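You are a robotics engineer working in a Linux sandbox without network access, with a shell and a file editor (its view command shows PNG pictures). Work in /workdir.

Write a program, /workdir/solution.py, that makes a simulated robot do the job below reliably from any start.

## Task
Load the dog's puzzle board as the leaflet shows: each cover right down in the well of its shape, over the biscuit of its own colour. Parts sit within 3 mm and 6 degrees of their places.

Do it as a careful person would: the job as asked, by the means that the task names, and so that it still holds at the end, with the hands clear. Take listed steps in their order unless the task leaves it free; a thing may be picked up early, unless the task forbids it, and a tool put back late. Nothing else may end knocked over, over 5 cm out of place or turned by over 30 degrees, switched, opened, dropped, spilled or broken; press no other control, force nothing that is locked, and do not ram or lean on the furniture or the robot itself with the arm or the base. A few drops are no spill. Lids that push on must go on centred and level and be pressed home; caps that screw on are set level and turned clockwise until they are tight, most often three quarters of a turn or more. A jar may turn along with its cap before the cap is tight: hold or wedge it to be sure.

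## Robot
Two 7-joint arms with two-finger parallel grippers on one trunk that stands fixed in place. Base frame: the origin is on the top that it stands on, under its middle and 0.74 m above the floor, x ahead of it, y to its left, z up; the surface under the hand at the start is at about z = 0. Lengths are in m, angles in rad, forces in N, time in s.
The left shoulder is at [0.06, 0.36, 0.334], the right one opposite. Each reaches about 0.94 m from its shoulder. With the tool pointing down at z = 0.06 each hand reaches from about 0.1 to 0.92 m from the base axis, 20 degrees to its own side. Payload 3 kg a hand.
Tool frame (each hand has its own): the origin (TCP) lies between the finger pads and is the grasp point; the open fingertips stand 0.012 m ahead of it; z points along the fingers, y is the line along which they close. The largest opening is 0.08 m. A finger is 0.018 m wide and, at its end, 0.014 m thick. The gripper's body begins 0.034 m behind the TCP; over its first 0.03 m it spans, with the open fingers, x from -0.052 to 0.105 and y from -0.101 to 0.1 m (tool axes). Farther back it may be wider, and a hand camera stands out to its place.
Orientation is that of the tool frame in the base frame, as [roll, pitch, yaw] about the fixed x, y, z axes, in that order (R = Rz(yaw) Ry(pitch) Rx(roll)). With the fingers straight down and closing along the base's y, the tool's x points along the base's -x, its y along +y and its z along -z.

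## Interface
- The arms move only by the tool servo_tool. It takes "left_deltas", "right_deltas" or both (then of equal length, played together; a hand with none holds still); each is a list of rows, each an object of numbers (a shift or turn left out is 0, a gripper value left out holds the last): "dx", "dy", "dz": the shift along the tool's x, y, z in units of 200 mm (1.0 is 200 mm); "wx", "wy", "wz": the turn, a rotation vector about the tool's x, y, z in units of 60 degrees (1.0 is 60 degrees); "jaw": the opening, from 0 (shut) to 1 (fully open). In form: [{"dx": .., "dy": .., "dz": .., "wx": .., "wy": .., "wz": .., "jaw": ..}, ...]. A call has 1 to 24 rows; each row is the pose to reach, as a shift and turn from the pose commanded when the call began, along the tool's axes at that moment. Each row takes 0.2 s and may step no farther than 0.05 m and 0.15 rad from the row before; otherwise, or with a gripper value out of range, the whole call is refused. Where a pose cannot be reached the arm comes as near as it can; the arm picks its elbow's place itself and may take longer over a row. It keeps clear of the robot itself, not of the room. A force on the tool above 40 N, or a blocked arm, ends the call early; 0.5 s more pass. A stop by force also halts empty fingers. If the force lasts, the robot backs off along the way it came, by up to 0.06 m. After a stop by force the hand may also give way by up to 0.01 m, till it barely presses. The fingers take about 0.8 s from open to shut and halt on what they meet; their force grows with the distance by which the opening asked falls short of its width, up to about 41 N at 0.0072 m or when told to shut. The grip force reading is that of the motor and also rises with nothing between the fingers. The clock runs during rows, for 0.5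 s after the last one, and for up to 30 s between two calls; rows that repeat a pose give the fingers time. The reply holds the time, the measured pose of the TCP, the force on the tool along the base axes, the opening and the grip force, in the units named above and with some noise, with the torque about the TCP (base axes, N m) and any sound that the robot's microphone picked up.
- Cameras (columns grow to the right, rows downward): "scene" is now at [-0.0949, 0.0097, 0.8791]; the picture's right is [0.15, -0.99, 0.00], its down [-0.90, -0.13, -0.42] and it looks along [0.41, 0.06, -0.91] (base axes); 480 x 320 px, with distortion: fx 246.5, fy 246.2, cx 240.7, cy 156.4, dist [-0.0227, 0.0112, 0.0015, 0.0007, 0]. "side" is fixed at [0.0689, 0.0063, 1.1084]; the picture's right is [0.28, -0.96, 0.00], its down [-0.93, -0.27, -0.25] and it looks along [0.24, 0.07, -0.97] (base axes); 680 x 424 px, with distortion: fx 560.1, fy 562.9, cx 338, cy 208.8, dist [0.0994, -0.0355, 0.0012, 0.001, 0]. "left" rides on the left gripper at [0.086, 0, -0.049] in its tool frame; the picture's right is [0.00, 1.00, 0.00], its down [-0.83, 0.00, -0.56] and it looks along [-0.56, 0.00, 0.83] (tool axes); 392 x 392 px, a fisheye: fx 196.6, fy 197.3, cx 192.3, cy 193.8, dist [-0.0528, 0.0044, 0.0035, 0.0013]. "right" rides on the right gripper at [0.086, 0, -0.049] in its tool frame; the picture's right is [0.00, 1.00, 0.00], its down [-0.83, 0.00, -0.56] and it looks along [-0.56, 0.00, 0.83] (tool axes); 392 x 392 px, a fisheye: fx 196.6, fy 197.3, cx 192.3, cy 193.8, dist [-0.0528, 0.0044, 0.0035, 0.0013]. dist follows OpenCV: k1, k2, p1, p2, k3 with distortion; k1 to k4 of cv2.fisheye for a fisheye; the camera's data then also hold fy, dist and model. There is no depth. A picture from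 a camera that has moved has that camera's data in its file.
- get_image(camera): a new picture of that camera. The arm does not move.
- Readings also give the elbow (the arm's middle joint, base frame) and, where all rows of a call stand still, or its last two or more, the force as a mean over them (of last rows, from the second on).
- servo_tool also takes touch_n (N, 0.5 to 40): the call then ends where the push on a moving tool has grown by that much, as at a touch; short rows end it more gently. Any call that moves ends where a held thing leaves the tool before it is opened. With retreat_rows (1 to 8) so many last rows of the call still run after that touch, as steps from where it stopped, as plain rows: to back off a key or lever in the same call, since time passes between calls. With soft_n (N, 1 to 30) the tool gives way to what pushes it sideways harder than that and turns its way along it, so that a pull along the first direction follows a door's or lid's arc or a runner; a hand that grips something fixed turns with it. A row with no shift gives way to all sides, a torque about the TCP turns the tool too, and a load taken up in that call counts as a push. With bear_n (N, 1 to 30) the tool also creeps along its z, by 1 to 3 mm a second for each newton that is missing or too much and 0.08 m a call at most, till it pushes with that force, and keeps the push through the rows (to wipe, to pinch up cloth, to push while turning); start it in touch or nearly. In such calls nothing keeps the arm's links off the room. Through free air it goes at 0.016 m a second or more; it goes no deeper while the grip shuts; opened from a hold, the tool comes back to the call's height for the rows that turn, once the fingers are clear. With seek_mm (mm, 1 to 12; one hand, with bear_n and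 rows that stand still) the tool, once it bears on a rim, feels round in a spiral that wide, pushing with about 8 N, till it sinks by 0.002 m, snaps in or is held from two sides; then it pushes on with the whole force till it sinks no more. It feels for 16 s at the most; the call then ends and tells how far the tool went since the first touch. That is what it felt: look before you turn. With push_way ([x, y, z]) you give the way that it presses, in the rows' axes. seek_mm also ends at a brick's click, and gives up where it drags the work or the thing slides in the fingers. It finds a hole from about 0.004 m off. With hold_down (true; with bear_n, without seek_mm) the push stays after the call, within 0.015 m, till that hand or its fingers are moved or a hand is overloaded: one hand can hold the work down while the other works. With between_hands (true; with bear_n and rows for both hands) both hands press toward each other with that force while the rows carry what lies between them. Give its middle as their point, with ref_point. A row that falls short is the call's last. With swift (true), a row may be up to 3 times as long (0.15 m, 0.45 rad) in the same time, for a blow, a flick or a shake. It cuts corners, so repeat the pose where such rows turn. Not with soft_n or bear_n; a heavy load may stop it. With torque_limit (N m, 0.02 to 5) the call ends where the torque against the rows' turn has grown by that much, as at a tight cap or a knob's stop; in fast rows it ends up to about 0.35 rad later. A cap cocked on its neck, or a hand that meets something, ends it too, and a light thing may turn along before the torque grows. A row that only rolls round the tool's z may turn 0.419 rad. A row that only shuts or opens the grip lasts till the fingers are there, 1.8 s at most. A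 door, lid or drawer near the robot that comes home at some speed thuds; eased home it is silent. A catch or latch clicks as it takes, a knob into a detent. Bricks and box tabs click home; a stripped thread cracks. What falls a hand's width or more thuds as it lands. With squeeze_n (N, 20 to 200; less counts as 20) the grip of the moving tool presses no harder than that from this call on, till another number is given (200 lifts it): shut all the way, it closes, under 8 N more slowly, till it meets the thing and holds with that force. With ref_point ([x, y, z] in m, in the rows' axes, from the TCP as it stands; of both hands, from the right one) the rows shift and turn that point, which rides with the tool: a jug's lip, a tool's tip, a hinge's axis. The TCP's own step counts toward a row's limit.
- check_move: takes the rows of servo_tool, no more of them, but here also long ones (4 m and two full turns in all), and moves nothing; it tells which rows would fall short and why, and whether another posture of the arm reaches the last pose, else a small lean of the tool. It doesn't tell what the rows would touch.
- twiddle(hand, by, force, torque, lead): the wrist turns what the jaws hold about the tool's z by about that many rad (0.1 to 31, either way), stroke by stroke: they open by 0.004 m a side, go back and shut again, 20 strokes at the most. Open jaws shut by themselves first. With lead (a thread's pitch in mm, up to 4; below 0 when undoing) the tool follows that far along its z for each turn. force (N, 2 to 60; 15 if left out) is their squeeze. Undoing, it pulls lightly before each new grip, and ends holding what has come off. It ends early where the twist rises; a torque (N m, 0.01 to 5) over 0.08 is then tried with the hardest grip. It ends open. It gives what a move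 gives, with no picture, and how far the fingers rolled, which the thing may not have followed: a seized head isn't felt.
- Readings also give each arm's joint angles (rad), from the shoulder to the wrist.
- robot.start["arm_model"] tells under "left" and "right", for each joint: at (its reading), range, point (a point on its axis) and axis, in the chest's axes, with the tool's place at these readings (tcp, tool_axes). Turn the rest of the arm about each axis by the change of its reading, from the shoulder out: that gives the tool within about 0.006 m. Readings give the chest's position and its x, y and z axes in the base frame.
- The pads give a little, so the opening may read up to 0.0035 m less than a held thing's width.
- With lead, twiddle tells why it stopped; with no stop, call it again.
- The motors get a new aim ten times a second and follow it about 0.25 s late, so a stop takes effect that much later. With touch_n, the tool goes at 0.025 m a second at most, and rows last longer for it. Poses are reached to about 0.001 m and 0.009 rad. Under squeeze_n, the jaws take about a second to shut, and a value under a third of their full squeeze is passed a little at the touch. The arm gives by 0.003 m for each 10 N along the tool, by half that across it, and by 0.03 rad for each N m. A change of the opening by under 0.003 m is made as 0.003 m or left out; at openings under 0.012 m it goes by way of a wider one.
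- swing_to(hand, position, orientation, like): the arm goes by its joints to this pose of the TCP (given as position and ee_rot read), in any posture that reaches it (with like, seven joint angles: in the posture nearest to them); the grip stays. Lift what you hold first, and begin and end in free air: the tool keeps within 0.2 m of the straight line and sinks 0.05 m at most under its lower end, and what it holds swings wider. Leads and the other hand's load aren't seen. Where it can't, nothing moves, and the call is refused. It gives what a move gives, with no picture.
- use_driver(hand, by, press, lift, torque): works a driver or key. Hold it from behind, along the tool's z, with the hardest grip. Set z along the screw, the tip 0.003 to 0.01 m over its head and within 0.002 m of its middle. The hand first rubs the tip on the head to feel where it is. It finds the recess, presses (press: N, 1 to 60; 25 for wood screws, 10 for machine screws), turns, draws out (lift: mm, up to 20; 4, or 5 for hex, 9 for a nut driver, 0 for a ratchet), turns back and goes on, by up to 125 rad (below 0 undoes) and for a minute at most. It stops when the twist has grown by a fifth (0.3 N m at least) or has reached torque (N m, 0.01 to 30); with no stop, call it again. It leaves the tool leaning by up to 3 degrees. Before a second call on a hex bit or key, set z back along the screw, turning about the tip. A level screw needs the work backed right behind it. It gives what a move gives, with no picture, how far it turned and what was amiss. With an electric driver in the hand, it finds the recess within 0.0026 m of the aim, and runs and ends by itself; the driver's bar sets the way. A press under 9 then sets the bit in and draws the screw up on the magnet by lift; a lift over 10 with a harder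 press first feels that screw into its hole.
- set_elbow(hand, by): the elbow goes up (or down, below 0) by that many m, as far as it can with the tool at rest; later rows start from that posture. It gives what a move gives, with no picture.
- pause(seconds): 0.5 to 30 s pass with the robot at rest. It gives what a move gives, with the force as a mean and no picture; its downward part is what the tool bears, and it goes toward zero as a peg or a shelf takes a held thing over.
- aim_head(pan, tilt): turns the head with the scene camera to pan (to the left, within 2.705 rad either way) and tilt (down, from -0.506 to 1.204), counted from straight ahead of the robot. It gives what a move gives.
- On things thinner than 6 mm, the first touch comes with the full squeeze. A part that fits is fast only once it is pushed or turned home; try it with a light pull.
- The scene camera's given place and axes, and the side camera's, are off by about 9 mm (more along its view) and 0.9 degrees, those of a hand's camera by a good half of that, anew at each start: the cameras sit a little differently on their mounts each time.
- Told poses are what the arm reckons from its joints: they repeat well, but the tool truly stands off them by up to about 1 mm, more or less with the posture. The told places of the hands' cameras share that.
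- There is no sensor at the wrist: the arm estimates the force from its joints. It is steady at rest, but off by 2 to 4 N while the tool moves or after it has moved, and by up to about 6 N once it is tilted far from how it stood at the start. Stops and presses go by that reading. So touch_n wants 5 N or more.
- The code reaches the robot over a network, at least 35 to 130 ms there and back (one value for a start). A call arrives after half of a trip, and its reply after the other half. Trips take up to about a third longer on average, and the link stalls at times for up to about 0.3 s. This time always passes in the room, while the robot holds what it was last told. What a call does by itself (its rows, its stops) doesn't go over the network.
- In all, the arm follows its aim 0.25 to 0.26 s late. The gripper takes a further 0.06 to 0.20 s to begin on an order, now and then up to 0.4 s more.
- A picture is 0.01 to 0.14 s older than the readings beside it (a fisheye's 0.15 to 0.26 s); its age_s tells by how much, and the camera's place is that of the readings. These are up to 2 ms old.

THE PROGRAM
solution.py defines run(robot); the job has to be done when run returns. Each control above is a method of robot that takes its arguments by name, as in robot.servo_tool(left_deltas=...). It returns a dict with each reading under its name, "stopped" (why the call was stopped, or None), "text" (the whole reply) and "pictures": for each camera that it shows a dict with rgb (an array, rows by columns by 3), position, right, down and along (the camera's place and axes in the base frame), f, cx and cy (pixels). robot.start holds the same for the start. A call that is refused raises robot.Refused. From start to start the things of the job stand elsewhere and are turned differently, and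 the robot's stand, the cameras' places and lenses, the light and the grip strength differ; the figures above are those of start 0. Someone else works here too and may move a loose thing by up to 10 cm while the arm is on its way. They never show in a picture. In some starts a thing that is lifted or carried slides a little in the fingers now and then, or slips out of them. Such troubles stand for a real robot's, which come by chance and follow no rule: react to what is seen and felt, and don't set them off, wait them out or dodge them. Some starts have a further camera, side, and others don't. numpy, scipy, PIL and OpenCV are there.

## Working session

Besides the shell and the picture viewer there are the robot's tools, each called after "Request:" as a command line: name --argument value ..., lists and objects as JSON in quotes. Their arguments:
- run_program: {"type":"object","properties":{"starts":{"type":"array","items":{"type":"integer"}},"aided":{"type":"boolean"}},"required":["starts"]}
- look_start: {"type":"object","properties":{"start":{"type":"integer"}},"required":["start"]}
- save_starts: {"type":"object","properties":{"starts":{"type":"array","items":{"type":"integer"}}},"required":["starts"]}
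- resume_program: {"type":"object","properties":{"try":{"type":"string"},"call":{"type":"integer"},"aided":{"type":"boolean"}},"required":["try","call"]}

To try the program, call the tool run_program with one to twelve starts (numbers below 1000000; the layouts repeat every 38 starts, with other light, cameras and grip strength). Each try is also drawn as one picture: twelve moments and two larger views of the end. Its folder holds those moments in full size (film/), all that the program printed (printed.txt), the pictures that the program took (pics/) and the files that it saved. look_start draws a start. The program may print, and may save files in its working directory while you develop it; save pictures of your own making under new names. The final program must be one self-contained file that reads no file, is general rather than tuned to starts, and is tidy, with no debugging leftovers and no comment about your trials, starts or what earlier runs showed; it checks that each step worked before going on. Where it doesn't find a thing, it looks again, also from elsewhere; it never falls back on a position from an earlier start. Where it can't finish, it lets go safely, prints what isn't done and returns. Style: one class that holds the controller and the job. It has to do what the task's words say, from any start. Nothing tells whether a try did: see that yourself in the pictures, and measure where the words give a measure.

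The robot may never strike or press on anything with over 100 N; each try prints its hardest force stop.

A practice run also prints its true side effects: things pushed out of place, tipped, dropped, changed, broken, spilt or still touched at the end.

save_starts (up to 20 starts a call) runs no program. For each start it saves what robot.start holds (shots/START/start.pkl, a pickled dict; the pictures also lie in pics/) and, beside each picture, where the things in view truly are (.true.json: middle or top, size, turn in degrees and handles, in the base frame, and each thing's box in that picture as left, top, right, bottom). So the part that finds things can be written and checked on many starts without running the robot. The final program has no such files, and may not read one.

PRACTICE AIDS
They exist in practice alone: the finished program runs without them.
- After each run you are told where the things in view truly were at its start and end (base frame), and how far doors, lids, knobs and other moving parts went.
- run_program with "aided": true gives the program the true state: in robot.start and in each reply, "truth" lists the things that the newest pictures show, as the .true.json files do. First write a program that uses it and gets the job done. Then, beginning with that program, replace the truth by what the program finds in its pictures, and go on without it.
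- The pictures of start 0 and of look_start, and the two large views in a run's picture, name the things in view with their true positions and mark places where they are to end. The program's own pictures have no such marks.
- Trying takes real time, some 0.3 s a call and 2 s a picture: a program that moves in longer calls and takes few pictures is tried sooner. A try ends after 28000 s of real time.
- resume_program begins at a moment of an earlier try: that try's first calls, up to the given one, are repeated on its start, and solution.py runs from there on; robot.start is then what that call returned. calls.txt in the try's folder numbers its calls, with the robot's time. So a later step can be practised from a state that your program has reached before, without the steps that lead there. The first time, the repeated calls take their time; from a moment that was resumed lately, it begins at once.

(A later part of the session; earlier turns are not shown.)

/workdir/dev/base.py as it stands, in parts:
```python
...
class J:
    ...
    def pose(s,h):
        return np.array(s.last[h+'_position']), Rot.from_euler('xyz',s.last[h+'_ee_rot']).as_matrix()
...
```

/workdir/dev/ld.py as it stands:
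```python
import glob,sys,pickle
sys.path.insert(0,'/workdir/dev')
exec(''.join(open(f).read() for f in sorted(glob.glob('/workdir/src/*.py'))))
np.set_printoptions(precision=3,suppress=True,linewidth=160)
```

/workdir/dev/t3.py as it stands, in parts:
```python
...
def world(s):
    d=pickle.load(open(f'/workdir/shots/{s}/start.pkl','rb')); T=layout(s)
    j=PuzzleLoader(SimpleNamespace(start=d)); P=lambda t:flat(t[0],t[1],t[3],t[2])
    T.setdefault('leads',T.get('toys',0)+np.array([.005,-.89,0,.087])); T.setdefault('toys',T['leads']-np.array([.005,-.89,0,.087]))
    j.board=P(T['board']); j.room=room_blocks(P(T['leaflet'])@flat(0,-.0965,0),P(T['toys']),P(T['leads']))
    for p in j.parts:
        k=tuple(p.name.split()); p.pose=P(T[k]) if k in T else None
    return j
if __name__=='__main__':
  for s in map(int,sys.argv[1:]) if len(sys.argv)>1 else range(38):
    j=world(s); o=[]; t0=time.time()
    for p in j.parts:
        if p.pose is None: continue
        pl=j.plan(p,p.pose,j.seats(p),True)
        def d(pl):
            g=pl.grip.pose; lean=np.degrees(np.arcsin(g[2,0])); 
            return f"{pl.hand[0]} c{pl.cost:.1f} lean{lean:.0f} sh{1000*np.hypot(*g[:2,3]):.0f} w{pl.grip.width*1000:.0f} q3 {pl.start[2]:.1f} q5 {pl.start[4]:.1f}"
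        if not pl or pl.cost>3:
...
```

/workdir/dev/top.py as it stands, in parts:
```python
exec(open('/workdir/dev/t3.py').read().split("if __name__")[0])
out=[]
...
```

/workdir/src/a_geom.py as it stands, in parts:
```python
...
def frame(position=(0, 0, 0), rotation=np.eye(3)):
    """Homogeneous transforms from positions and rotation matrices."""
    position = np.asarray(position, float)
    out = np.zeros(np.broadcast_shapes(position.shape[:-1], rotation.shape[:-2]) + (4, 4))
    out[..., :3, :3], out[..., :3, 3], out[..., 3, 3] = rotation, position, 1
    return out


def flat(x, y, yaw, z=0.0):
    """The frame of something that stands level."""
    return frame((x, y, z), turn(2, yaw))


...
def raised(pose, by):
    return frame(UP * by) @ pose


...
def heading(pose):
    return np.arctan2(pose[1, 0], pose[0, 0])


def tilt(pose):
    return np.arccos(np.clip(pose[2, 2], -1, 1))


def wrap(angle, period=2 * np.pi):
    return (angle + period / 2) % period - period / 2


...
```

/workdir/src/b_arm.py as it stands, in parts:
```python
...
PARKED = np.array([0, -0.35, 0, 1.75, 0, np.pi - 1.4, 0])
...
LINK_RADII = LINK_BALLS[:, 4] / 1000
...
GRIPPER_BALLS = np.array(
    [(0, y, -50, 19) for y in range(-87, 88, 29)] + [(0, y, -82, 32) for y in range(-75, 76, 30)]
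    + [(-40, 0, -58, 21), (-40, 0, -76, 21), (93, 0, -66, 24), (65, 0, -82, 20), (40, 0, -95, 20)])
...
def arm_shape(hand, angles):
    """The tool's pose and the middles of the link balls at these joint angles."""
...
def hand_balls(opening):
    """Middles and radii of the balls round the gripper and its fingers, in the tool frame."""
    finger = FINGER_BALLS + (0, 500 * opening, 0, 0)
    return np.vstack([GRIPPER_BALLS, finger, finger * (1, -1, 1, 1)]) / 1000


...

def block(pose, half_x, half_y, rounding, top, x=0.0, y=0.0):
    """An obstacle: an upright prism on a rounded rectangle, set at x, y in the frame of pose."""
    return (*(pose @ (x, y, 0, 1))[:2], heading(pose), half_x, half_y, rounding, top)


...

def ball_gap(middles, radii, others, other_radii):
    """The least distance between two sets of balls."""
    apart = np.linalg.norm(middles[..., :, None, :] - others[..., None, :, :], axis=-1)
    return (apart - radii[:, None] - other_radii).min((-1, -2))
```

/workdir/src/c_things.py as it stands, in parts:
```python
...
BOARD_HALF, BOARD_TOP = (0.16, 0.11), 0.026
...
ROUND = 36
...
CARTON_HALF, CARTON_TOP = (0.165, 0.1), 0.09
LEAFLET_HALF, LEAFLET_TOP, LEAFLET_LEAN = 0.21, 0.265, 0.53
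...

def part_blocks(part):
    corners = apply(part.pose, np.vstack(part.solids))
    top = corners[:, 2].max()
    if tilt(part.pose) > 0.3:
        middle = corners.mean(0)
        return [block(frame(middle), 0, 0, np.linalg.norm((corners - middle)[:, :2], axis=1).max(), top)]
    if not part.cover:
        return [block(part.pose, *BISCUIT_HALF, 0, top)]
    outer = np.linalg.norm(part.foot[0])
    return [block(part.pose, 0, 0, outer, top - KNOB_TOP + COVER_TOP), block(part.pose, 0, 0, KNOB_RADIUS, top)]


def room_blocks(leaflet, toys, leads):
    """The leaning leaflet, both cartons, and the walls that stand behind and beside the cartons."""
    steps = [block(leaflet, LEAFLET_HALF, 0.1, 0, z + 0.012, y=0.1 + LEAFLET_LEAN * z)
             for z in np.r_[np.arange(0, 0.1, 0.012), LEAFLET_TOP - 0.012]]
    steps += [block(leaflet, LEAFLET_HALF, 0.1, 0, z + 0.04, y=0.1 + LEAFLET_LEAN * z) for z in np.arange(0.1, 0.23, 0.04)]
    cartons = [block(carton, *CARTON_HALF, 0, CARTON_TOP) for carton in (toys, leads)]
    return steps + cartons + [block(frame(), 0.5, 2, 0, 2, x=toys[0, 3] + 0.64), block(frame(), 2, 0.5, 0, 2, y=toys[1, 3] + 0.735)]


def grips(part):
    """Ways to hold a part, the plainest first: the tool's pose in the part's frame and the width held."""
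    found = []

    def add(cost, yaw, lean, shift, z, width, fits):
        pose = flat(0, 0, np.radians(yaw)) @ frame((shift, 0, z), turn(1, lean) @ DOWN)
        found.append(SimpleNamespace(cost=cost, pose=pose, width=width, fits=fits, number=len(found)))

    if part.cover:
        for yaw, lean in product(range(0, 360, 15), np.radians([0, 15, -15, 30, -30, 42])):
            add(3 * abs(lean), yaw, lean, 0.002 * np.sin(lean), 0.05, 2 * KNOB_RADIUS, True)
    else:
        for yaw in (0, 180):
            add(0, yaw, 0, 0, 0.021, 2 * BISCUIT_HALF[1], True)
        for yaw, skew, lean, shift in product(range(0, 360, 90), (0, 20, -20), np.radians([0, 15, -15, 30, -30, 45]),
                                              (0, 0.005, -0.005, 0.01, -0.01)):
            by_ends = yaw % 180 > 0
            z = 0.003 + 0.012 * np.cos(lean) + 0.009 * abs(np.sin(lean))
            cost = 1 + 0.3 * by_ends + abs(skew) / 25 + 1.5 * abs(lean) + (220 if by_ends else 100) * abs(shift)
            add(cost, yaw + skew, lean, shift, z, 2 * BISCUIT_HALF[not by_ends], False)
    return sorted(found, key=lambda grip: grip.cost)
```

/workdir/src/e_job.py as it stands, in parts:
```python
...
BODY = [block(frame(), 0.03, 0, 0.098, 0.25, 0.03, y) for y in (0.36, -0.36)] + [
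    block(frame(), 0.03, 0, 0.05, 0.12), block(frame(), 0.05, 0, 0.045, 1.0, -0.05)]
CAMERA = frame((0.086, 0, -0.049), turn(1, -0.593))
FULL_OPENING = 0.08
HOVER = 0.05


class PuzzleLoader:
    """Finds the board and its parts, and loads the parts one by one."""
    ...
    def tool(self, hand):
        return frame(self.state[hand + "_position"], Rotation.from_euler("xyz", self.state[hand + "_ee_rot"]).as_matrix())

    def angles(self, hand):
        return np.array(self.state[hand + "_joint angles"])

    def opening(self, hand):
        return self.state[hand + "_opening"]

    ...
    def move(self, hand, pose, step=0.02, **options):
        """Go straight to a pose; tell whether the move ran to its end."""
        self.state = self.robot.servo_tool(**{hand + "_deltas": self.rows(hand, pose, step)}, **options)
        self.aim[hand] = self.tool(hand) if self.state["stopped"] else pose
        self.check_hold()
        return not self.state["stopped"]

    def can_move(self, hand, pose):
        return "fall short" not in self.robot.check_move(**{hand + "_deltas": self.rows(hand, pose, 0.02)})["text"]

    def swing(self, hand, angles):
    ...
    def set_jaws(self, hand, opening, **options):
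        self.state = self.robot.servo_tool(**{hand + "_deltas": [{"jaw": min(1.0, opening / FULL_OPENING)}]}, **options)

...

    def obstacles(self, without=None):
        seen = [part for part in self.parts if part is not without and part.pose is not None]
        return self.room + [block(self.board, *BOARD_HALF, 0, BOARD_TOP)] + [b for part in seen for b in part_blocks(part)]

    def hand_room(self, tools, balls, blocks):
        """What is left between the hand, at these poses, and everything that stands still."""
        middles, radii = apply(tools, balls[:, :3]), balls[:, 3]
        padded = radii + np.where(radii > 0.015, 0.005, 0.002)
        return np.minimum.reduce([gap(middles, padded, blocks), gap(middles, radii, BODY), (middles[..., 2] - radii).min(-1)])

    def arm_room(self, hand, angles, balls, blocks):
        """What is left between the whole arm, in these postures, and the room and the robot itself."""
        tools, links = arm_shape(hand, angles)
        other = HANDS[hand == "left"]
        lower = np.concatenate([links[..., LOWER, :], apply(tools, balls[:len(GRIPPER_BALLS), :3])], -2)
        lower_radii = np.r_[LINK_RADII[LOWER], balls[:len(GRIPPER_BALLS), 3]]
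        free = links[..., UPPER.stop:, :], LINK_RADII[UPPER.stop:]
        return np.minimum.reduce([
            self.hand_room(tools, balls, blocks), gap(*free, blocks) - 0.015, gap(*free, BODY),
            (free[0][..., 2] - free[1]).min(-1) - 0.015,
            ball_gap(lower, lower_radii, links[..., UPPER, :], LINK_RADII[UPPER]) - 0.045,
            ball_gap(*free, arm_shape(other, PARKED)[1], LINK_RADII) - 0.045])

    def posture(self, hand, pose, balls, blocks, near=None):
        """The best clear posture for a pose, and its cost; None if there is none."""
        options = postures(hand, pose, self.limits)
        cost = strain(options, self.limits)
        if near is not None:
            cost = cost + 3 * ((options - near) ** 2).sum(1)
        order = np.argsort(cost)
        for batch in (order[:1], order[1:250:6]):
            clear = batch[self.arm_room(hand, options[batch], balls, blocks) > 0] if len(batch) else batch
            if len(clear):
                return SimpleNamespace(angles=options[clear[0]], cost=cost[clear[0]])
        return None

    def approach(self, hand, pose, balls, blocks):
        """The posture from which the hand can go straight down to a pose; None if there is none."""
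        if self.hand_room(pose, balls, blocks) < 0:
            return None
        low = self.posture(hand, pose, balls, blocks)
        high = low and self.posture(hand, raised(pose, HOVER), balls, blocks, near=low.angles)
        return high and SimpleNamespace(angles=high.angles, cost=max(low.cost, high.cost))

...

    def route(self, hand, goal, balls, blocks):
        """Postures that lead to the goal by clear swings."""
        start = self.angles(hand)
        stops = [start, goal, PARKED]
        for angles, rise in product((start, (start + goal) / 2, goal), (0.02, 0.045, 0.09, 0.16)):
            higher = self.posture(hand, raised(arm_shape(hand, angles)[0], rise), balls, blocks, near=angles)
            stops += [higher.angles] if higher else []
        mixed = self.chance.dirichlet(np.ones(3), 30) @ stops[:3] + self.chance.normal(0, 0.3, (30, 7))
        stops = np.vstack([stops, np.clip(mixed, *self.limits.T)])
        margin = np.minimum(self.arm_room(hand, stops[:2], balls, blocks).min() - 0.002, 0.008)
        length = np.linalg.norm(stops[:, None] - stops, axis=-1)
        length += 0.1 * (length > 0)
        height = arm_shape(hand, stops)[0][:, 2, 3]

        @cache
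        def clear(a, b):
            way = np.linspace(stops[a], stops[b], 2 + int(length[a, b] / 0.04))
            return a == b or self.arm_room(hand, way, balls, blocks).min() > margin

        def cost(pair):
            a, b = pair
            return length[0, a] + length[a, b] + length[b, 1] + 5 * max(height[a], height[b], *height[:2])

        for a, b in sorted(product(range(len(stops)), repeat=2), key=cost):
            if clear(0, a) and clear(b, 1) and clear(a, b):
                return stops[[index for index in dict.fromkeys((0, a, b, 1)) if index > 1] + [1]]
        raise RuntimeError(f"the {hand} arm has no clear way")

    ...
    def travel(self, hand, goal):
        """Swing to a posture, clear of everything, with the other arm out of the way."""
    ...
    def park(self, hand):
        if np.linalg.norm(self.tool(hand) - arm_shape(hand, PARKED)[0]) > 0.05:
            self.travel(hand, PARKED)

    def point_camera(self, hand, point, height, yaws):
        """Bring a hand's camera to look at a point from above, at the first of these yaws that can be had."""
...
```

View /workdir/v/a.png

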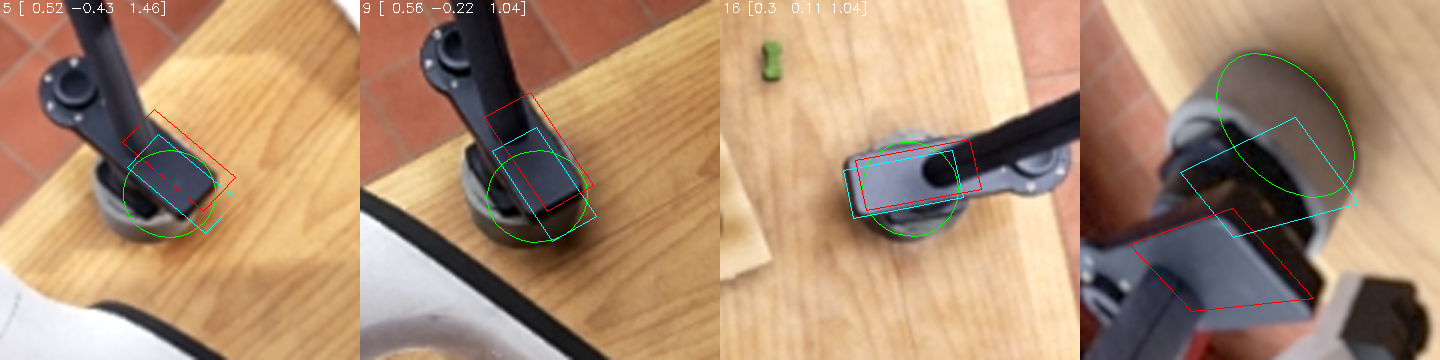

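```bash
cd /workdir; python - <<'EOF'
import re
p='src/b_arm.py'; s=open(p).read()
a=s.index('def block('); b=s.index('def ball_gap')
s=s[:a]+'''def block(pose, half_x, half_y, rounding, top, x=0.0, y=0.0, slope=0.0):
    """An obstacle: a prism on a rounded rectangle, set at x, y in the frame of pose; its y faces may slope in."""
    return (*(pose @ (x, y, 0, 1))[:2], heading(pose), half_x, half_y, rounding, top, slope)


def gap(middles, radii, blocks):
    """The least distance between balls and blocks."""
    x, y, yaw, half_x, half_y, rounding, top, slope = np.array(blocks).T
    dx, dy, z = middles[..., 0, None] - x, middles[..., 1, None] - y, middles[..., 2, None]
    along = abs(dx * np.cos(yaw) + dy * np.sin(yaw)) - half_x
    across = (abs(dy * np.cos(yaw) - dx * np.sin(yaw)) - half_y + slope * np.minimum(z, top)) / np.hypot(1, slope)
    beside = np.sqrt(np.maximum(along, 0) ** 2 + np.maximum(across, 0) ** 2) - rounding
    return (np.sqrt((np.maximum(beside, 0) ** 2 + np.maximum(z - top, 0) ** 2).min(-1)) - radii).min(-1)


'''+s[b:]
open(p,'w').write(s)
p='src/c_things.py'; s=open(p).read()
a=s.index('    steps = [block(leaflet'); b=s.index('def grips')
s=s[:a]+'''    return [block(leaflet, LEAFLET_HALF, 0.2, 0, LEAFLET_TOP, y=0.2, slope=LEAFLET_LEAN),
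            block(toys, *CARTON_HALF, 0, CARTON_TOP), block(leads, *CARTON_HALF, 0, CARTON_TOP),
            block(frame(), 0.5, 2, 0, 2, x=toys[0, 3] + 0.64), block(frame(), 2, 0.5, 0, 2, y=toys[1, 3] + 0.735)]


'''+s[b:]
s=s.replace("def grips(part):","@cache\ndef grips(cover):").replace("    if part.cover:\n        for yaw, lean in product(range(0, 360, 15)","    if cover:\n        for yaw, lean in product(range(0, 360, 20)")
open(p,'w').write(s)
p='src/e_job.py'; s=open(p).read()
s=s.replace('''    block(frame(), 0.03, 0, 0.05, 0.12), block(frame(), 0.05, 0, 0.045, 1.0, -0.05)]''','''    block(frame(), 0, 0, 0.055, 0.06), block(frame(), 0.09, 0.026, 0, 0.108, -0.018),
    block(frame(), 0.055, 0, 0.04, 1.0, -0.06)]
PARKED_LINKS = {hand: arm_shape(hand, PARKED)[1] for hand in HANDS}''')
s=s.replace("arm_shape(other, PARKED)[1], LINK_RADII)","PARKED_LINKS[other], LINK_RADII)")
a=s.index('    def approach('); b=s.index('    def route(')
s=s[:a]+'''    def approach(self, hand, pose, balls, blocks, budget):
        """The posture from which the hand can go straight down to a pose; None if there is none within the budget."""
        low = self.posture(hand, pose, balls, blocks, budget=budget)
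        high = low and self.posture(hand, raised(pose, HOVER), balls, blocks, near=low.angles, budget=budget)
        return high and SimpleNamespace(angles=high.angles, cost=max(low.cost, high.cost))

    def seats(self, part):
        """The poses in which a part sits rightly on the board."""
        count = 6 if part.sides == ROUND else part.sides
        return np.array([self.board @ part.seat @ flat(0, 0, 2 * np.pi * k / count) for k in range(count)])

    def plan(self, part, source, targets, blocks, final, budget=20.0):
        """The cheapest hand, grip and target with which to take a part from source to one of the targets."""
        best, gripper = None, GRIPPER_BALLS / 1000
        ways = 1.5 * np.linalg.norm((targets - source)[:, :2, 3], axis=1)
        for grip in grips(part.cover):
            if grip.cost + ways.min() > budget or (final and not grip.fits):
                break
            balls = hand_balls(grip.width + JAW_PLAY)
            if self.hand_room(source @ grip.pose, balls, blocks) < 0:
                continue
            free = self.hand_room(targets @ grip.pose, gripper, blocks) > 0
            for hand in HANDS:
                if not free.any() or (hand, grip.number) in part.bad_grips:
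                    continue
                start = self.approach(hand, source @ grip.pose, balls, blocks, budget - grip.cost - ways.min())
                for target, way in zip(targets[free], ways[free]) if start else ():
                    cost = grip.cost + start.cost + way
                    end = self.approach(hand, target @ grip.pose, gripper, blocks, budget - cost)
                    if end and (cost := cost + end.cost + 0.15 * np.linalg.norm(start.angles - end.angles)) < budget:
                        budget = cost - 0.3
                        best = SimpleNamespace(cost=cost, part=part, hand=hand, grip=grip, start=start.angles,
                                               end=end.angles, target=target, final=final)
        return best

    def plan_detour(self, part, blocks, away_from=()):
        """A plan that sets a part down on a free spot, from where it can be gripped to fit its well."""
        spots = np.array(list(product(np.arange(0.2, 0.6, 0.025), np.arange(-0.5, 0.51, 0.025), [0.0])))
        room = gap(spots[:, None], np.linalg.norm(part.foot[0]), blocks + BODY + list(away_from))
        cost = np.linalg.norm(spots - part.pose[:3, 3], axis=1) - 4 * np.minimum(room, 0.06)
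        tried, targets = [], []
        for spot in spots[[index for index in np.argsort(cost) if room[index] > 0.025]]:
            if len(targets) < 12 and all(np.linalg.norm(spot - old) > 0.06 for old in tried):
                tried.append(spot)
                for yaw in np.radians([0] if part.cover else [0, 45, 90, 135]):
                    if self.plan(part, flat(*spot[:2], yaw), self.seats(part), blocks, True, EASY):
                        targets += [flat(*spot[:2], yaw + more) for more in np.arange(0, 6, np.pi / (1 + part.cover))]
        return self.plan(part, part.pose, np.array(targets), blocks, False) if targets else None

    def plan_load(self, part, blocks):
        """Straight into the well where that is easy, else by way of a better grip."""
        direct = self.plan(part, part.pose, self.seats(part), blocks, True, 8.0)
        if direct and direct.cost < EASY + 1:
            return direct
        detour = self.plan_detour(part, blocks)
        return detour if detour and (not direct or detour.cost < direct.cost - 1) else direct

    def next_plan(self, part):
        """What to do next to get a part into its well: move it, or first move a part that hems it in."""
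        plan = self.plan_load(part, self.obstacles(part))
        if plan and plan.cost < 7:
            return plan
        loose = [other for other in self.parts if other is not part and other.pose is not None
                 and not self.in_place(other) and np.linalg.norm((other.pose - part.pose)[:2, 3]) < 0.2]
        ideal = self.plan_load(part, self.obstacles(part, *loose))
        if ideal and (not plan or ideal.cost < plan.cost - 2):
            balls = hand_balls(ideal.grip.width + JAW_PLAY)
            for other in loose:
                if self.hand_room(part.pose @ ideal.grip.pose, balls, part_blocks(other)) < 0:
                    clearing = self.plan_detour(other, self.obstacles(other), [block(part.pose, 0, 0, 0.13, 1)])
                    if clearing:
                        return clearing
        if not plan:
            raise RuntimeError(f"no grip reaches the {part.name}")
        return plan

    def in_place(self, part):
        if part.pose is None:
            return False
        off = np.linalg.inv(self.board @ part.seat) @ part.pose
        return (np.linalg.norm(off[:3, 3]) < 0.0028 and tilt(off) < 0.09
                and abs(wrap(heading(off), 2 * np.pi / part.sides)) < 0.095)

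'''+s[b:]
s=s.replace("def obstacles(self, without=None):\n        seen = [part for part in self.parts if part is not without and part.pose is not None]","def obstacles(self, *without):\n        seen = [part for part in self.parts if part.pose is not None and not any(part is one for one in without)]")
s=s.replace("def posture(self, hand, pose, balls, blocks, near=None):","def posture(self, hand, pose, balls, blocks, near=None, budget=np.inf):")
s=s.replace("        order = np.argsort(cost)\n        for batch","        order = np.argsort(cost)[:np.count_nonzero(cost < budget)]\n        for batch")
s=s.replace("HOVER = 0.05\n","HOVER = 0.05\nJAW_PLAY = 0.02\nEASY = 3.0\n")
s=s.replace("self.posture(hand, pose, balls, blocks)\n            if found and found.cost < 1.5:","self.posture(hand, pose, balls, blocks, budget=1.5)\n            if found:")
open(p,'w').write(s)
s=open('dev/t3.py').read()
a=s.index("    for p in j.parts:\n        if p.pose is None: continue")
s=s[:a]+'''    for p in j.parts:
      for n in range(6):
        if p.pose is None or j.in_place(p): break
        try: pl=j.next_plan(p)
        except RuntimeError as e: o.append('\\n  !! '+str(e)); break
        g=pl.grip.pose; lean=np.degrees(np.arcsin(g[2,0]))
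        if pl.cost>4.5 or pl.part is not p: o.append(f"\\n   {p.name}/{pl.part.name} {pl.final} {pl.hand[0]} c{pl.cost:.1f} lean{lean:.0f} sh{1000*np.hypot(*g[:2,3]):.0f} w{pl.grip.width*1000:.0f} q3 {pl.start[2]:.1f} q5 {pl.start[4]:.1f}")
        pl.part.pose=pl.target; N+=1
    print(s,f'{time.time()-t0:.1f}s',N,*o)
'''
s=s.replace("o=[]; t0","o=[]; N=0; t0")
open('dev/t3.py','w').write(s)
EOF
export OMP_NUM_THREADS=1 OPENBLAS_NUM_THREADS=1; (python dev/t3.py $(seq 0 18) > v/p1.txt 2>&1 & python dev/t3.py $(seq 19 37) > v/p2.txt 2>&1; wait); cat v/p1.txt v/p2.txt | tr '\n' '|' | sed 's/| *\([a-z!]\)/\n   \1/g'
```

```text
0 1.4s 12 
   black biscuit/black biscuit False l c5.2 lean-30 sh5 w18 q3 1.1 q5 -0.7|1 0.9s 11|2 2.0s 13|3 1.2s 12|4 1.4s 12|5 1.0s 11|6 1.2s 11|7 0.9s 12|8 4.6s 12 
   black biscuit/red cover False l c4.2 lean15 sh1 w22 q3 0.9 q5 -0.6 
   !! no grip reaches the black biscuit 
   green biscuit/green biscuit False l c6.7 lean30 sh0 w18 q3 0.7 q5 -2.0 
   white biscuit/white biscuit False l c7.5 lean45 sh5 w36 q3 0.3 q5 0.0|9 1.1s 12|10 2.7s 12 
   yellow biscuit/yellow biscuit False l c4.9 lean-30 sh0 w36 q3 0.7 q5 -0.2|11 1.2s 11|12 1.5s 12|13 1.1s 11|14 1.1s 11|15 1.5s 12 
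   green biscuit/green biscuit False l c4.6 lean-15 sh0 w36 q3 0.7 q5 -0.2|16 1.9s 12|17 1.3s 11|18 1.5s 11|19 1.3s 12|20 1.5s 13|21 0.6s 10|22 0.7s 10|23 1.3s 12|24 3.0s 13 
   black biscuit/black biscuit False r c16.9 lean-30 sh5 w36 q3 0.1 q5 2.7|25 1.2s 12|26 0.9s 12|27 1.5s 10 
   !! no grip reaches the black biscuit|28 2.4s 13 
   green biscuit/red cover False l c1.2 lean0 sh0 w22 q3 0.1 q5 -0.1|29 1.6s 13|30 1.6s 12|31 2.4s 13 
   green biscuit/yellow biscuit False l c2.9 lean30 sh0 w18 q3 0.4 q5 0.3 
   green biscuit/green biscuit False l c6.7 lean-30 sh0 w36 q3 1.2 q5 -0.8|32 1.1s 12|33 1.8s 12 
   black biscuit/black biscuit False r c13.2 lean-30 sh10 w18 q3 0.1 q5 2.8|34 2.4s 14 
   black biscuit/black biscuit False l c5.1 lean30 sh0 w18 q3 0.7 q5 -0.2 
   green biscuit/green biscuit False r c6.4 lean45 sh10 w18 q3 0.0 q5 -0.4 
   white biscuit/white biscuit False r c4.9 lean-30 sh10 w18 q3 0.8 q5 0.0|35 1.9s 12|36 0.9s 11|37 0.6s 10|
```

```bash
cd /workdir; sed -i 's/if len(targets) < 12 and all(np.linalg.norm(spot - old) > 0.06 for old in tried):/if len(targets) < 32 and all(np.linalg.norm(spot - old) > 0.09 for old in tried):/' src/e_job.py
sed -i 's/(0, 20, -20), np.radians(\[0, 15, -15, 30, -30, 45\]),/(0, 12, -12, 24, -24), np.radians([0, 15, -15, 30, -32, 38, 46]),/' src/c_things.py
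cat > dev/t4.py <<'EOF'
exec(open('/workdir/dev/t3.py').read().split("if __name__")[0])
for s in (8,24,27,33):
    j=world(s); p=j.parts[0]
    B=j.obstacles(*j.parts); print(s); n=0
    for g in grips(False):
        balls=hand_balls(g.width+JAW_PLAY); P=p.pose@g.pose
        if j.hand_room(P,balls,B)<0: continue
        r=[j.approach(h,P,balls,B,20) for h in HANDS]
        if any(r) and n<5:
            n+=1; print('  ',f"{g.cost:.1f} lean{np.degrees(np.arcsin(g.pose[2,0])):.0f} sh{1000*np.hypot(*g.pose[:2,3]):.0f} w{g.width*1000:.0f}",[x and (round(x.cost,1),x.angles.round(1)) for x in r],[o.name for o in j.parts[1:] if j.hand_room(P,balls,part_blocks(o))<0])
EOF
export OMP_NUM_THREADS=1; python dev/t4.py; python dev/t3.py 8 24 27 33 34 31
```

```text
8
   1.8 lean-32 sh0 w18 [(np.float64(0.8), array([ 0.9,  1.2,  0.6,  1.1, -0. ,  1.2, -2. ])), None] ['red cover', 'yellow cover']
   2.3 lean-32 sh0 w18 [(np.float64(2.1), array([ 0.7,  1.2,  0.8,  1.2, -0.2,  1.1, -1.7])), None] ['red cover', 'yellow cover']
   2.3 lean-32 sh0 w18 [(np.float64(8.3), array([ 0.8,  1.7,  1.5,  0.7, -1.1,  1.7, -1.9])), None] ['red cover', 'yellow cover']
   2.3 lean-32 sh5 w18 [(np.float64(2.5), array([ 0.7,  1.3,  1. ,  1.1, -0.5,  1.3, -1.8])), None] ['red cover', 'yellow cover']
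   2.3 lean-32 sh5 w18 [(np.float64(0.5), array([ 1. ,  1.1,  0.4,  1. ,  0.1,  1.3, -2.1])), None] ['red cover']
24
   5.7 lean46 sh10 w36 [None, (np.float64(1.1), array([-0.3,  0. , -0. ,  3. , -0.4,  0.9, -0.1]))] []
27
   4.3 lean-32 sh10 w36 [(np.float64(1.9), array([ 0.5,  1. ,  0.9,  1.8, -0.4,  0.4, -1.1])), None] []
   4.8 lean-32 sh10 w36 [(np.float64(0.5), array([ 0.7,  0.9,  0.7,  1.9, -0. ,  0.2, -1.1])), None] []
   4.8 lean-32 sh10 w36 [(np.float64(1.2), array([ 0.6,  1. ,  0.8,  1.8, -0.1,  0.6, -1.4])), None] []
   5.3 lean-32 sh10 w36 [(np.float64(2.0), array([ 0.5,  1.2,  1. ,  1.6, -0.5,  0.8, -1.4])), None] []
33
   2.1 lean-32 sh0 w36 [(np.float64(3.4), array([ 0.5,  1.3,  1.1,  1.5, -0.6,  1. , -1.6])), None] []
   2.6 lean-32 sh0 w36 [(np.float64(1.3), array([ 0.6,  1. ,  0.8,  1.7, -0.2,  0.8, -1.6])), None] []
   3.1 lean-32 sh0 w36 [(np.float64(1.1), array([ 0.6,  1. ,  0.8,  1.8, -0.2,  0.6, -1.4])), None] ['yellow biscuit']
   3.2 lean-32 sh5 w36 [(np.float64(1.5), array([ 0.6,  1.1,  0.8,  1.6, -0.3,  0.9, -1.8])), None] ['green biscuit']
   3.7 lean-32 sh5 w36 [(np.float64(1.3), array([ 0.6,  1. ,  0.8,  1.7, -0.2,  0.8, -1.6])), None] []
8 4.9s 12 
   black biscuit/red cover False r c4.4 lean42 sh1 w22 q3 0.0 q5 -0.4 
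  !! no grip reaches the black biscuit 
   green biscuit/green biscuit False l c6.6 lean30 sh0 w18 q3 0.9 q5 -1.9 
   white biscuit/white biscuit False r c6.8 lean46 sh0 w36 q3 1.0 q5 0.1
24 3.8s 11 
  !! no grip reaches the black biscuit 
   green biscuit/green biscuit False l c5.2 lean-32 sh0 w18 q3 0.7 q5 -0.2
27 2.1s 12 
   black biscuit/black biscuit False l c7.3 lean-32 sh10 w36 q3 0.7 q5 -0.0
33 2.0s 12 
   black biscuit/black biscuit False l c5.9 lean-32 sh0 w36 q3 0.8 q5 -0.2
34 3.1s 14
31 2.8s 13 
   green biscuit/green biscuit False l c4.7 lean-32 sh0 w36 q3 0.8 q5 -0.2
```

```bash
cd /workdir; cat > dev/t4.py <<'EOF'
exec(open('/workdir/dev/t3.py').read().split("if __name__")[0])
orig=PuzzleLoader.plan
def plan(self,part,source,targets,blocks,final,budget=20):
    r=orig(self,part,source,targets,blocks,final,budget)
    if not final: print('  detour',part.name,len(targets),np.unique(targets[:,:2,3].round(3),axis=0).tolist(),r and (round(r.cost,1),r.hand,r.target[:2,3]))
    return r
PuzzleLoader.plan=plan
for s in (8,24):
    j=world(s); p=j.parts[0]; print(s)
    for i in range(3):
        try: pl=j.next_plan(p); pl.part.pose=pl.target; print(pl.part.name)
        except RuntimeError as e: print(e); break
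B=j.obstacles(p)
for g in grips(False):
    balls=hand_balls(g.width+JAW_PLAY); P=p.pose@g.pose
    if j.hand_room(P,balls,B)>0 and j.approach('right',P,balls,B,20): print(g.cost,g.fits,j.hand_room(P,balls,B))
EOF
python dev/t4.py
```

```text
8
  detour black biscuit 16 [[0.2, 0.2], [0.325, -0.225], [0.35, 0.125]] None
  detour black biscuit 16 [[0.2, 0.2], [0.3, -0.25], [0.35, 0.125]] (np.float64(5.4), 'left', array([ 0.3 , -0.25]))
  detour red cover 4 [[0.2, 0.275]] (np.float64(4.4), 'right', array([0.2  , 0.275]))
red cover
  detour black biscuit 10 [[0.3, -0.25], [0.35, 0.125]] None
  detour black biscuit 10 [[0.3, -0.25], [0.35, 0.125]] (np.float64(5.4), 'left', array([ 0.3 , -0.25]))
no grip reaches the black biscuit
24
  detour black biscuit 16 [[0.35, 0.2], [0.4, 0.5], [0.425, 0.075], [0.45, 0.175]] None
  detour black biscuit 16 [[0.35, 0.2], [0.4, 0.5], [0.425, 0.075], [0.45, 0.175]] None
no grip reaches the black biscuit
5.664277183876088 False 0.004678647395244888
```

```bash
cd /workdir; python - <<'EOF'
p='src/e_job.py'; s=open(p).read()
a=s.index('    def plan_detour('); b=s.index('    def next_plan(')
s=s[:a]+'''    def plan_detour(self, part, blocks, handy, away_from=()):
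        """A plan that sets a part down on a free spot; if handy, on one from where it goes into its well with ease."""
        spots = np.array(list(product(np.arange(0.15, 0.6, 0.02), np.arange(-0.54, 0.55, 0.02), [0.0])))
        spots = spots[gap(spots[:, None], 0.11, BODY + list(away_from)) > 0]
        room = gap(spots[:, None], np.linalg.norm(part.foot[0]), blocks)
        cost = np.linalg.norm(spots - part.pose[:3, 3], axis=1) - 4 * np.minimum(room, 0.06)
        tried, targets = [], []
        for spot in spots[[index for index in np.argsort(cost) if room[index] > 0.02]]:
            if len(targets) < (32 if handy else 64) and all(np.linalg.norm(spot - old) > 0.07 for old in tried):
                tried.append(spot)
                for yaw in heading(part.pose) + np.radians([0, 45, 90, 135]):
                    if not handy or self.plan(part, flat(*spot[:2], yaw), self.seats(part), blocks, True, EASY):
                        targets += [flat(*spot[:2], yaw), flat(*spot[:2], yaw + np.pi)]
        return self.plan(part, part.pose, np.array(targets), blocks, False) if targets else None

    def plan_load(self, part, blocks):
        """Straight into the well where that is easy, else by way of a better grip."""
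        best = self.plan(part, part.pose, self.seats(part), blocks, True, 8.0)
        for handy, bother in ((True, 1.0), (False, 3.0)):
            if best and best.cost < EASY + bother:
                break
            detour = self.plan_detour(part, blocks, handy)
            if detour and (not best or detour.cost + bother < best.cost):
                best, detour.cost = detour, detour.cost + bother
        return best

'''+s[b:]
s=s.replace("self.plan_detour(other, self.obstacles(other), [block(part.pose, 0, 0, 0.13, 1)])","self.plan_detour(other, self.obstacles(other), False, [block(part.pose, 0, 0, 0.07, 1)])")
s=s.replace("if plan and plan.cost < 7:","if plan and plan.cost < 8:")
open(p,'w').write(s)
EOF
sed -i 's/pl.cost>4.5/pl.cost>6/' dev/t3.py
export OMP_NUM_THREADS=1 OPENBLAS_NUM_THREADS=1; (python dev/t3.py $(seq 0 18) > v/p1.txt 2>&1 & python dev/t3.py $(seq 19 37) > v/p2.txt 2>&1; wait); cat v/p1.txt v/p2.txt | tr '\n' '|' | sed 's/| *\([a-z!]\)/\n   \1/g'
```

```text
0 2.0s 12|1 1.1s 11|2 2.9s 13|3 1.7s 12|4 1.8s 12|5 1.3s 11|6 1.2s 11|7 1.5s 12|8 10.4s 17 
   black biscuit/red cover False l c1.4 lean0 sh0 w22 q3 0.8 q5 -0.8 
   black biscuit/yellow cover False r c2.7 lean30 sh1 w22 q3 -0.1 q5 0.1 
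   black biscuit/black biscuit False l c8.3 lean-32 sh0 w18 q3 0.6 q5 -0.0 
   green biscuit/green biscuit False r c8.8 lean38 sh5 w18 q3 0.7 q5 0.3 
   white biscuit/white biscuit False l c6.4 lean46 sh5 w36 q3 0.2 q5 -0.1|9 1.5s 12|10 3.6s 12|11 1.4s 11|12 1.9s 12|13 1.4s 11|14 1.5s 11|15 2.1s 12|16 2.5s 12|17 1.5s 11|18 1.4s 11|19 1.8s 12|20 1.8s 13|21 0.6s 10|22 0.7s 10|23 1.5s 12|24 4.8s 13 
   black biscuit/black biscuit False r c8.4 lean46 sh10 w36 q3 -0.0 q5 -0.4|25 1.5s 12|26 1.2s 12|27 1.7s 12 
   black biscuit/black biscuit False l c7.3 lean-32 sh10 w36 q3 0.7 q5 -0.0|28 1.8s 12 
   green biscuit/green biscuit False r c7.0 lean-15 sh5 w36 q3 -0.4 q5 0.4|29 1.9s 13|30 2.3s 12|31 2.5s 13|32 1.5s 12|33 2.4s 12 
   black biscuit/black biscuit False l c6.1 lean-32 sh0 w36 q3 0.8 q5 -0.2|34 3.3s 14|35 2.2s 12|36 1.2s 11|37 0.6s 10|
```

```bash
cd /workdir; cat > src/g_steps.py <<'EOF'
    # ------------------------------------------------------------ taking and putting

    def rise(self, hand):
        """Go straight up, out from among the things."""
        self.move(hand, raised(self.aim[hand], HOVER))

    def descend(self, hand, pose, force):
        """Go down to a pose until something is felt; give the height that is left."""
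        self.move(hand, pose, step=0.005, touch_n=force)
        return self.tool(hand)[2, 3] - pose[2, 3]

    def take(self, plan):
        """Look at the part from close by, grip it and lift it. False if it lies otherwise than planned."""
        part, hand, grip = plan.part, plan.hand, plan.grip
        self.set_jaws(hand, grip.width + JAW_PLAY)
        self.travel(hand, plan.start)
        planned = part.pose
        self.inspect(hand, part)
        if part.pose is None:
            raise RuntimeError(f"the {part.name} is no longer where it was")
        part.pose = nearest_turn(part, part.pose, planned)
        change = np.linalg.inv(planned) @ part.pose
        pose = part.pose @ grip.pose if not part.cover else frame((part.pose - planned)[:3, 3]) @ planned @ grip.pose
        if (np.linalg.norm(change[:3, 3]) > 0.008 or abs(heading(change)) > 0.2 or tilt(change) > 0.2
                or self.hand_room(pose, hand_balls(self.opening(hand)), self.obstacles(part)) < -0.0015):
            return False
        self.move(hand, raised(pose, HOVER - 0.015))
        if not self.can_move(hand, pose):
            part.bad_grips.add((hand, grip.number))
            raise RuntimeError(f"the {hand} arm can't get down to the {part.name}")
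        if self.descend(hand, pose, 10) > 0.003:
            raise RuntimeError(f"the {hand} hand met something above the {part.name}")
        self.set_jaws(hand, 0, squeeze_n=SQUEEZE)
        if abs(self.opening(hand) + 0.001 - grip.width) > 0.004:
            self.set_jaws(hand, min(grip.width + JAW_PLAY, self.opening(hand) + 0.02))
            raise RuntimeError(f"the fingers didn't close on the {part.name}")
        inside = np.linalg.inv(self.tool(hand)) @ part.pose
        inside[1, 3] = 0
        if not part.cover:
            inside = inside @ flat(0, 0, wrap(np.arctan2(-inside[1, 0], inside[1, 1]), np.pi / 2))
        self.held = SimpleNamespace(hand=hand, part=part, pose=inside, origin=part.pose, start=plan.start)
        self.rise(hand)
        return True

    def release(self, play):
        held, self.held = self.held, None
        held.part.pose = self.tool(held.hand) @ held.pose
        self.set_jaws(held.hand, self.opening(held.hand) + play)
        self.rise(held.hand)

    def set_down(self, target):
        """Stand the held part on the bench, below where it hangs."""
        hand = self.held.hand
        pose = self.aim[hand].copy()
        pose[2, 3] += target[2, 3] - (pose @ self.held.pose)[2, 3] - 0.002
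        self.descend(hand, pose, 6)
        self.release(JAW_PLAY)

    def insert(self):
        """Line the held part up with its well, and lower it until it sits on the floor."""
        hand, part = self.held.hand, self.held.part
        for attempt in range(4):
            self.sight(hand)
            seat = nearest_turn(part, self.board @ part.seat, self.tool(hand) @ self.held.pose)
            pose = seat @ np.linalg.inv(self.held.pose)
            if np.linalg.norm((pose - self.tool(hand))[:2, 3]) > 0.02:
                raise RuntimeError("the board has been moved")
            self.move(hand, raised(pose, 0.024))
            left = self.descend(hand, raised(pose, -0.003), 6) - 0.003
            if left > 0.004 and attempt > 0:
                self.move(hand, self.aim[hand], bear_n=6, seek_mm=3)
                left = self.tool(hand)[2, 3] - pose[2, 3]
            if left < 0.004:
                self.release(JAW_PLAY if part.cover else 0.005)
                return
            self.move(hand, raised(pose, HOVER - 0.01))
        raise RuntimeError(f"the {part.name} doesn't go into its well")

    def put(self, plan):
        self.travel(plan.hand, plan.end)
        if plan.final:
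            self.insert()
        else:
            self.set_down(plan.target)
        self.inspect(plan.hand, plan.part)

    def let_go(self):
        """Put back what is still held, and lift both hands clear."""
        if self.held:
            try:
                self.travel(self.held.hand, self.held.start)
            except (RuntimeError, self.robot.Refused) as trouble:
                print(trouble)
        if self.held:
            self.set_down(self.held.origin)
        for hand in HANDS:
            if self.tool(hand)[2, 3] < 0.065:
                self.rise(hand)

    # ------------------------------------------------------------ the whole job

    def load(self, part):
        """Work on one part until it is seen to be in its place."""
        for _ in range(14):
            try:
                self.let_go()
                if part.pose is None:
                    self.search([part])
                if self.in_place(part):
                    return
                plan = self.next_plan(part)
                if self.take(plan):
                    self.put(plan)
            except (RuntimeError, self.robot.Refused) as trouble:
                print(trouble)

    def work(self):
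        self.survey()
        for part in self.parts:
            self.load(part)
        self.let_go()
        for hand in HANDS:
            self.park(hand)
        left = [part.name for part in self.parts if not self.in_place(part)]
        print("Not in place: " + ", ".join(left) if left else "The board is loaded.")


def run(robot):
    PuzzleLoader(robot).work()
EOF
cat > src/f_look.py <<'EOF'
    # ------------------------------------------------------------ looking

    def photo(self, camera):
        self.state = self.robot.pause(seconds=0.5)
        return self.robot.get_image(camera=camera)

    def clear_view(self):
        """Lift both arms out of the head camera's way."""
        for hand in HANDS:
            self.move(hand, raised(self.aim[hand], 0.06), step=0.03)
            self.swing(hand, PARKED)

    def calibrate(self, hand):
        middle = self.board[:3, 3] + UP * BOARD_TOP
        facing = 0.0
        for height, yaw in ((0.17, 0.0), (0.1, 0.9), (0.1, -0.9)):
            if self.point_camera(hand, middle, height, facing + yaw + np.array([0, 0.3, -0.3, np.pi, 1.6, -1.6])):
                self.photo(hand)

EOF
python - <<'EOF'
p='/workdir/src/c_things.py'; s=open(p).read()
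s=s.replace('''def part_blocks(part):''','''def nearest_turn(part, pose, like):
    """Of the poses in which the part looks the same, the one that is turned most like another."""
    off = heading(np.linalg.inv(pose) @ like)
    return pose @ flat(0, 0, off if part.sides == ROUND else off - wrap(off, 2 * np.pi / part.sides))


def part_blocks(part):''')
open(p,'w').write(s)
p='/workdir/src/e_job.py'; s=open(p).read()
s=s.replace("EASY = 3.0\n","EASY = 3.0\nSQUEEZE = 30\n")
s=s.replace("""        return (np.linalg.norm(off[:3, 3]) < 0.0028 and tilt(off) < 0.09
                and abs(wrap(heading(off), 2 * np.pi / part.sides)) < 0.095)""","""        return np.linalg.norm(off[:3, 3]) < 0.0028 and tilt(off) < 0.09 and abs(wrap(heading(off), 2 * np.pi / part.sides)) < 0.095""")
open(p,'w').write(s)
EOF
cat > dev/wrap.py <<'EOF'


# ======================= DEV WRAPPER =======================
import pickle, time, traceback
COV={'round cover':'green','square cover':'red','six-sided cover':'black','three-sided cover':'yellow','five-sided cover':'white'}
class Spy:
    def __init__(s,robot):
        s._r=robot; s.start=robot.start; s.Refused=robot.Refused; s.log=[]; s.last=robot.start; s.job=None; s.n=0
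    def __getattr__(s,name):
        f=getattr(s._r,name)
        def call(**kw):
            s.n+=1
            try: o=f(**kw)
            except s.Refused as e:
                print(f'   [{s.n}] REFUSED',name,e,{k:np.round(v,2).tolist() for k,v in kw.items() if k in('position','like')}); raise
            if name=='get_image':
                import inspect as I
                j=s.job; h=j.held
                s.log.append(dict(n=s.n,cam=kw['camera'],tag=[x.function for x in I.stack(0)[1:5]],state={k:v for k,v in s.last.items() if k not in('pictures','truth','arm_model')},truth=o.get('truth'),
                    pic={k:v for k,v in o['pictures'][kw['camera']].items() if k!='rgb'},held=h and (h.part.name,h.pose.copy()),focus=getattr(j,'focus',None),board=j.board,parts={p.name:p.pose for p in j.parts},mounts={k:v.copy() for k,v in j.mounts.items()}))
            elif name!='check_move':
                s.last=o
                if o.get('stopped') and 'changed by as much' not in o['stopped']: print(f'   [{s.n}] STOP',name,o['stopped'])
                if name=='swing_to':
                    e=abs(np.array(o[kw['hand']+'_joint angles'])-kw['like']).max()
                    if e>.35: print(f'   [{s.n}] posture off',np.round(kw['like'],2),o[kw['hand']+'_joint angles'])
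                if 'seek_mm' in kw: print(f'   [{s.n}] SEEK',o['stopped'],o['text'][-200:].replace('\n',' ') if not o['stopped'] else '')
                if 'heard' in o['text'] or 'sound' in o['text']: print(f'   [{s.n}] SOUND',[l for l in o['text'].split('\n') if 'heard' in l or 'sound' in l])
            elif 'fall short' in o['text']: print(f'   [{s.n}]',o['text'][:160])
            return o
        return call
def true_poses(things,old):
    """name -> (pose, tilt)"""
    T={}; bones=[t for t in things if t['name']=='bone biscuit']
    for i,t in enumerate(things):
        n=t['name']; c=np.array(t['centre'],float); a=np.radians(t['yaw'])
        if n=='bone biscuit':
            if len(bones)==5: col=['green','red','black','yellow','white'][[id(b) for b in bones].index(id(t))]
            else:
                order=['green','red','black','yellow','white']
                lo=max([order.index(COV[u['name']])+1 for u in things[:i] if u['name'] in COV]+[0]+[order.index(k.split()[0])+1 for k in T if k.endswith('biscuit')]); hi=min([order.index(COV[u['name']]) for u in things[i:] if u['name'] in COV]+[4])
                cand=order[lo:hi+1] or order
                col=min(cand,key=lambda k:np.linalg.norm(old[k+' biscuit'][:2,3]-c[:2]) if old.get(k+' biscuit') is not None else .15)
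            name=col+' biscuit'
        elif n in COV:
            c[:2]-={'yellow':0.0125,'white':0.0032}.get(COV[n],0)*np.array([-np.sin(a),np.cos(a)]); name=COV[n]+' cover'
        else: name=n
        T[name]=flat(c[0],c[1],a,t['foot_top_z'][0]); T[name+'/tilt']=t['tilt']
    return T
class Dev(PuzzleLoader):
    known={}
    def true(s,o):
        T=true_poses(o.get('truth') or [],s.known)
        for k,v in T.items():
            if '/' in k: continue
            if k in s.known and not(s.held and s.held.part.name==k) and k not in s.handled and (d:=np.linalg.norm((s.known[k]-v)[:2,3]))>.004:
                print(f'   [{s.robot.n}] TRUTH moved {k} {1000*d:.0f} mm from',s.known[k][:3,3].round(3),'to',v[:3,3].round(3),'turn',round(np.degrees(wrap(heading(v)-heading(s.known[k])))),'tilt',T[k+'/tilt'])
            if not(s.held and s.held.part.name==k): s.handled.discard(k)
            s.known[k]=v
        return T
    handled=set()
    def take(s,plan):
        g=plan.grip.pose; s.focus=plan.part.name
        print(f"[{s.robot.n}] t={s.state['t']:.0f} {plan.part.name} {plan.hand} final={plan.final} cost {plan.cost:.1f} lean {np.degrees(np.arcsin(g[2,0])):.0f} w{plan.grip.width*1000:.0f} sh{1000*np.hypot(*g[:2,3]):.0f}")
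        try: return super().take(plan)
        finally:
            if s.held or plan.part.pose is None: s.handled.add(plan.part.name)
    def descend(s,hand,pose,force):
        left=super().descend(hand,pose,force)
        if s.held or left>.002: print(f'   [{s.robot.n}] down: left {1000*left:.1f}',s.state[hand+'_contact_force'],'opening',s.opening(hand))
        return left
EOF
cat > dev/wrap_truth.py <<'EOF'
    def adopt(s,T):
        for p in s.parts:
            if p.name in T and not(s.held and s.held.part is p): p.pose=T[p.name]
        s.board=T.get('puzzle board',s.board)
    def survey(s):
        T=s.true(s.robot.start); s.clear_view(); T.update(s.true(s.photo('scene'))); s.adopt(T)
        toys=T.get('dog toys carton'); leads=T.get('dog leads carton',flat(0.005,-.89,0)@toys)
        s.room=room_blocks(T['leaflet']@flat(0,-.0965,0),toys,leads)
        for h in HANDS: s.calibrate(h)
    def search(s,parts):
        for h in HANDS: s.park(h)
        for c in ('scene','left','right'): s.adopt(s.true(s.photo(c)))
    def inspect(s,hand,part):
        T=s.true(s.photo(hand)); part.pose=None; s.adopt(T)
        if part.pose is not None and T[part.name+'/tilt']>3: print('   TILT',part.name,T[part.name+'/tilt'],part.pose[:3,3])
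    def sight(s,hand):
        T=s.true(s.photo(hand)); s.adopt(T); n=s.held.part.name
        if n in T:
            new=np.linalg.inv(s.tool(hand))@T[n]; d=np.linalg.inv(s.held.pose)@new
            print('   in hand: shift',(1000*(new-s.held.pose)[:3,3]).round(1),'turn',round(np.degrees(wrap(heading(d),2*np.pi/s.held.part.sides)),1),'tilt',T[n+'/tilt'])
            if np.linalg.norm(d[:3,3])>.0018 or abs(heading(d))>.03: s.held.pose=new
EOF
cat > dev/wrap_run.py <<'EOF'
def run(robot):
    spy=Spy(robot); t0=time.process_time()
    job=Dev(spy); spy.job=job
    try: job.work()
    except Exception: traceback.print_exc(file=__import__('sys').stdout); raise
    finally:
        pickle.dump(spy.log,open('log.pkl','wb')); print('cpu',round(time.process_time()-t0),'calls',spy.n,'pics',len(spy.log))
EOF
cat src/*.py dev/wrap.py dev/wrap_truth.py dev/wrap_run.py > solution.py; python -c "import solution"
```

```text
(no output)
```

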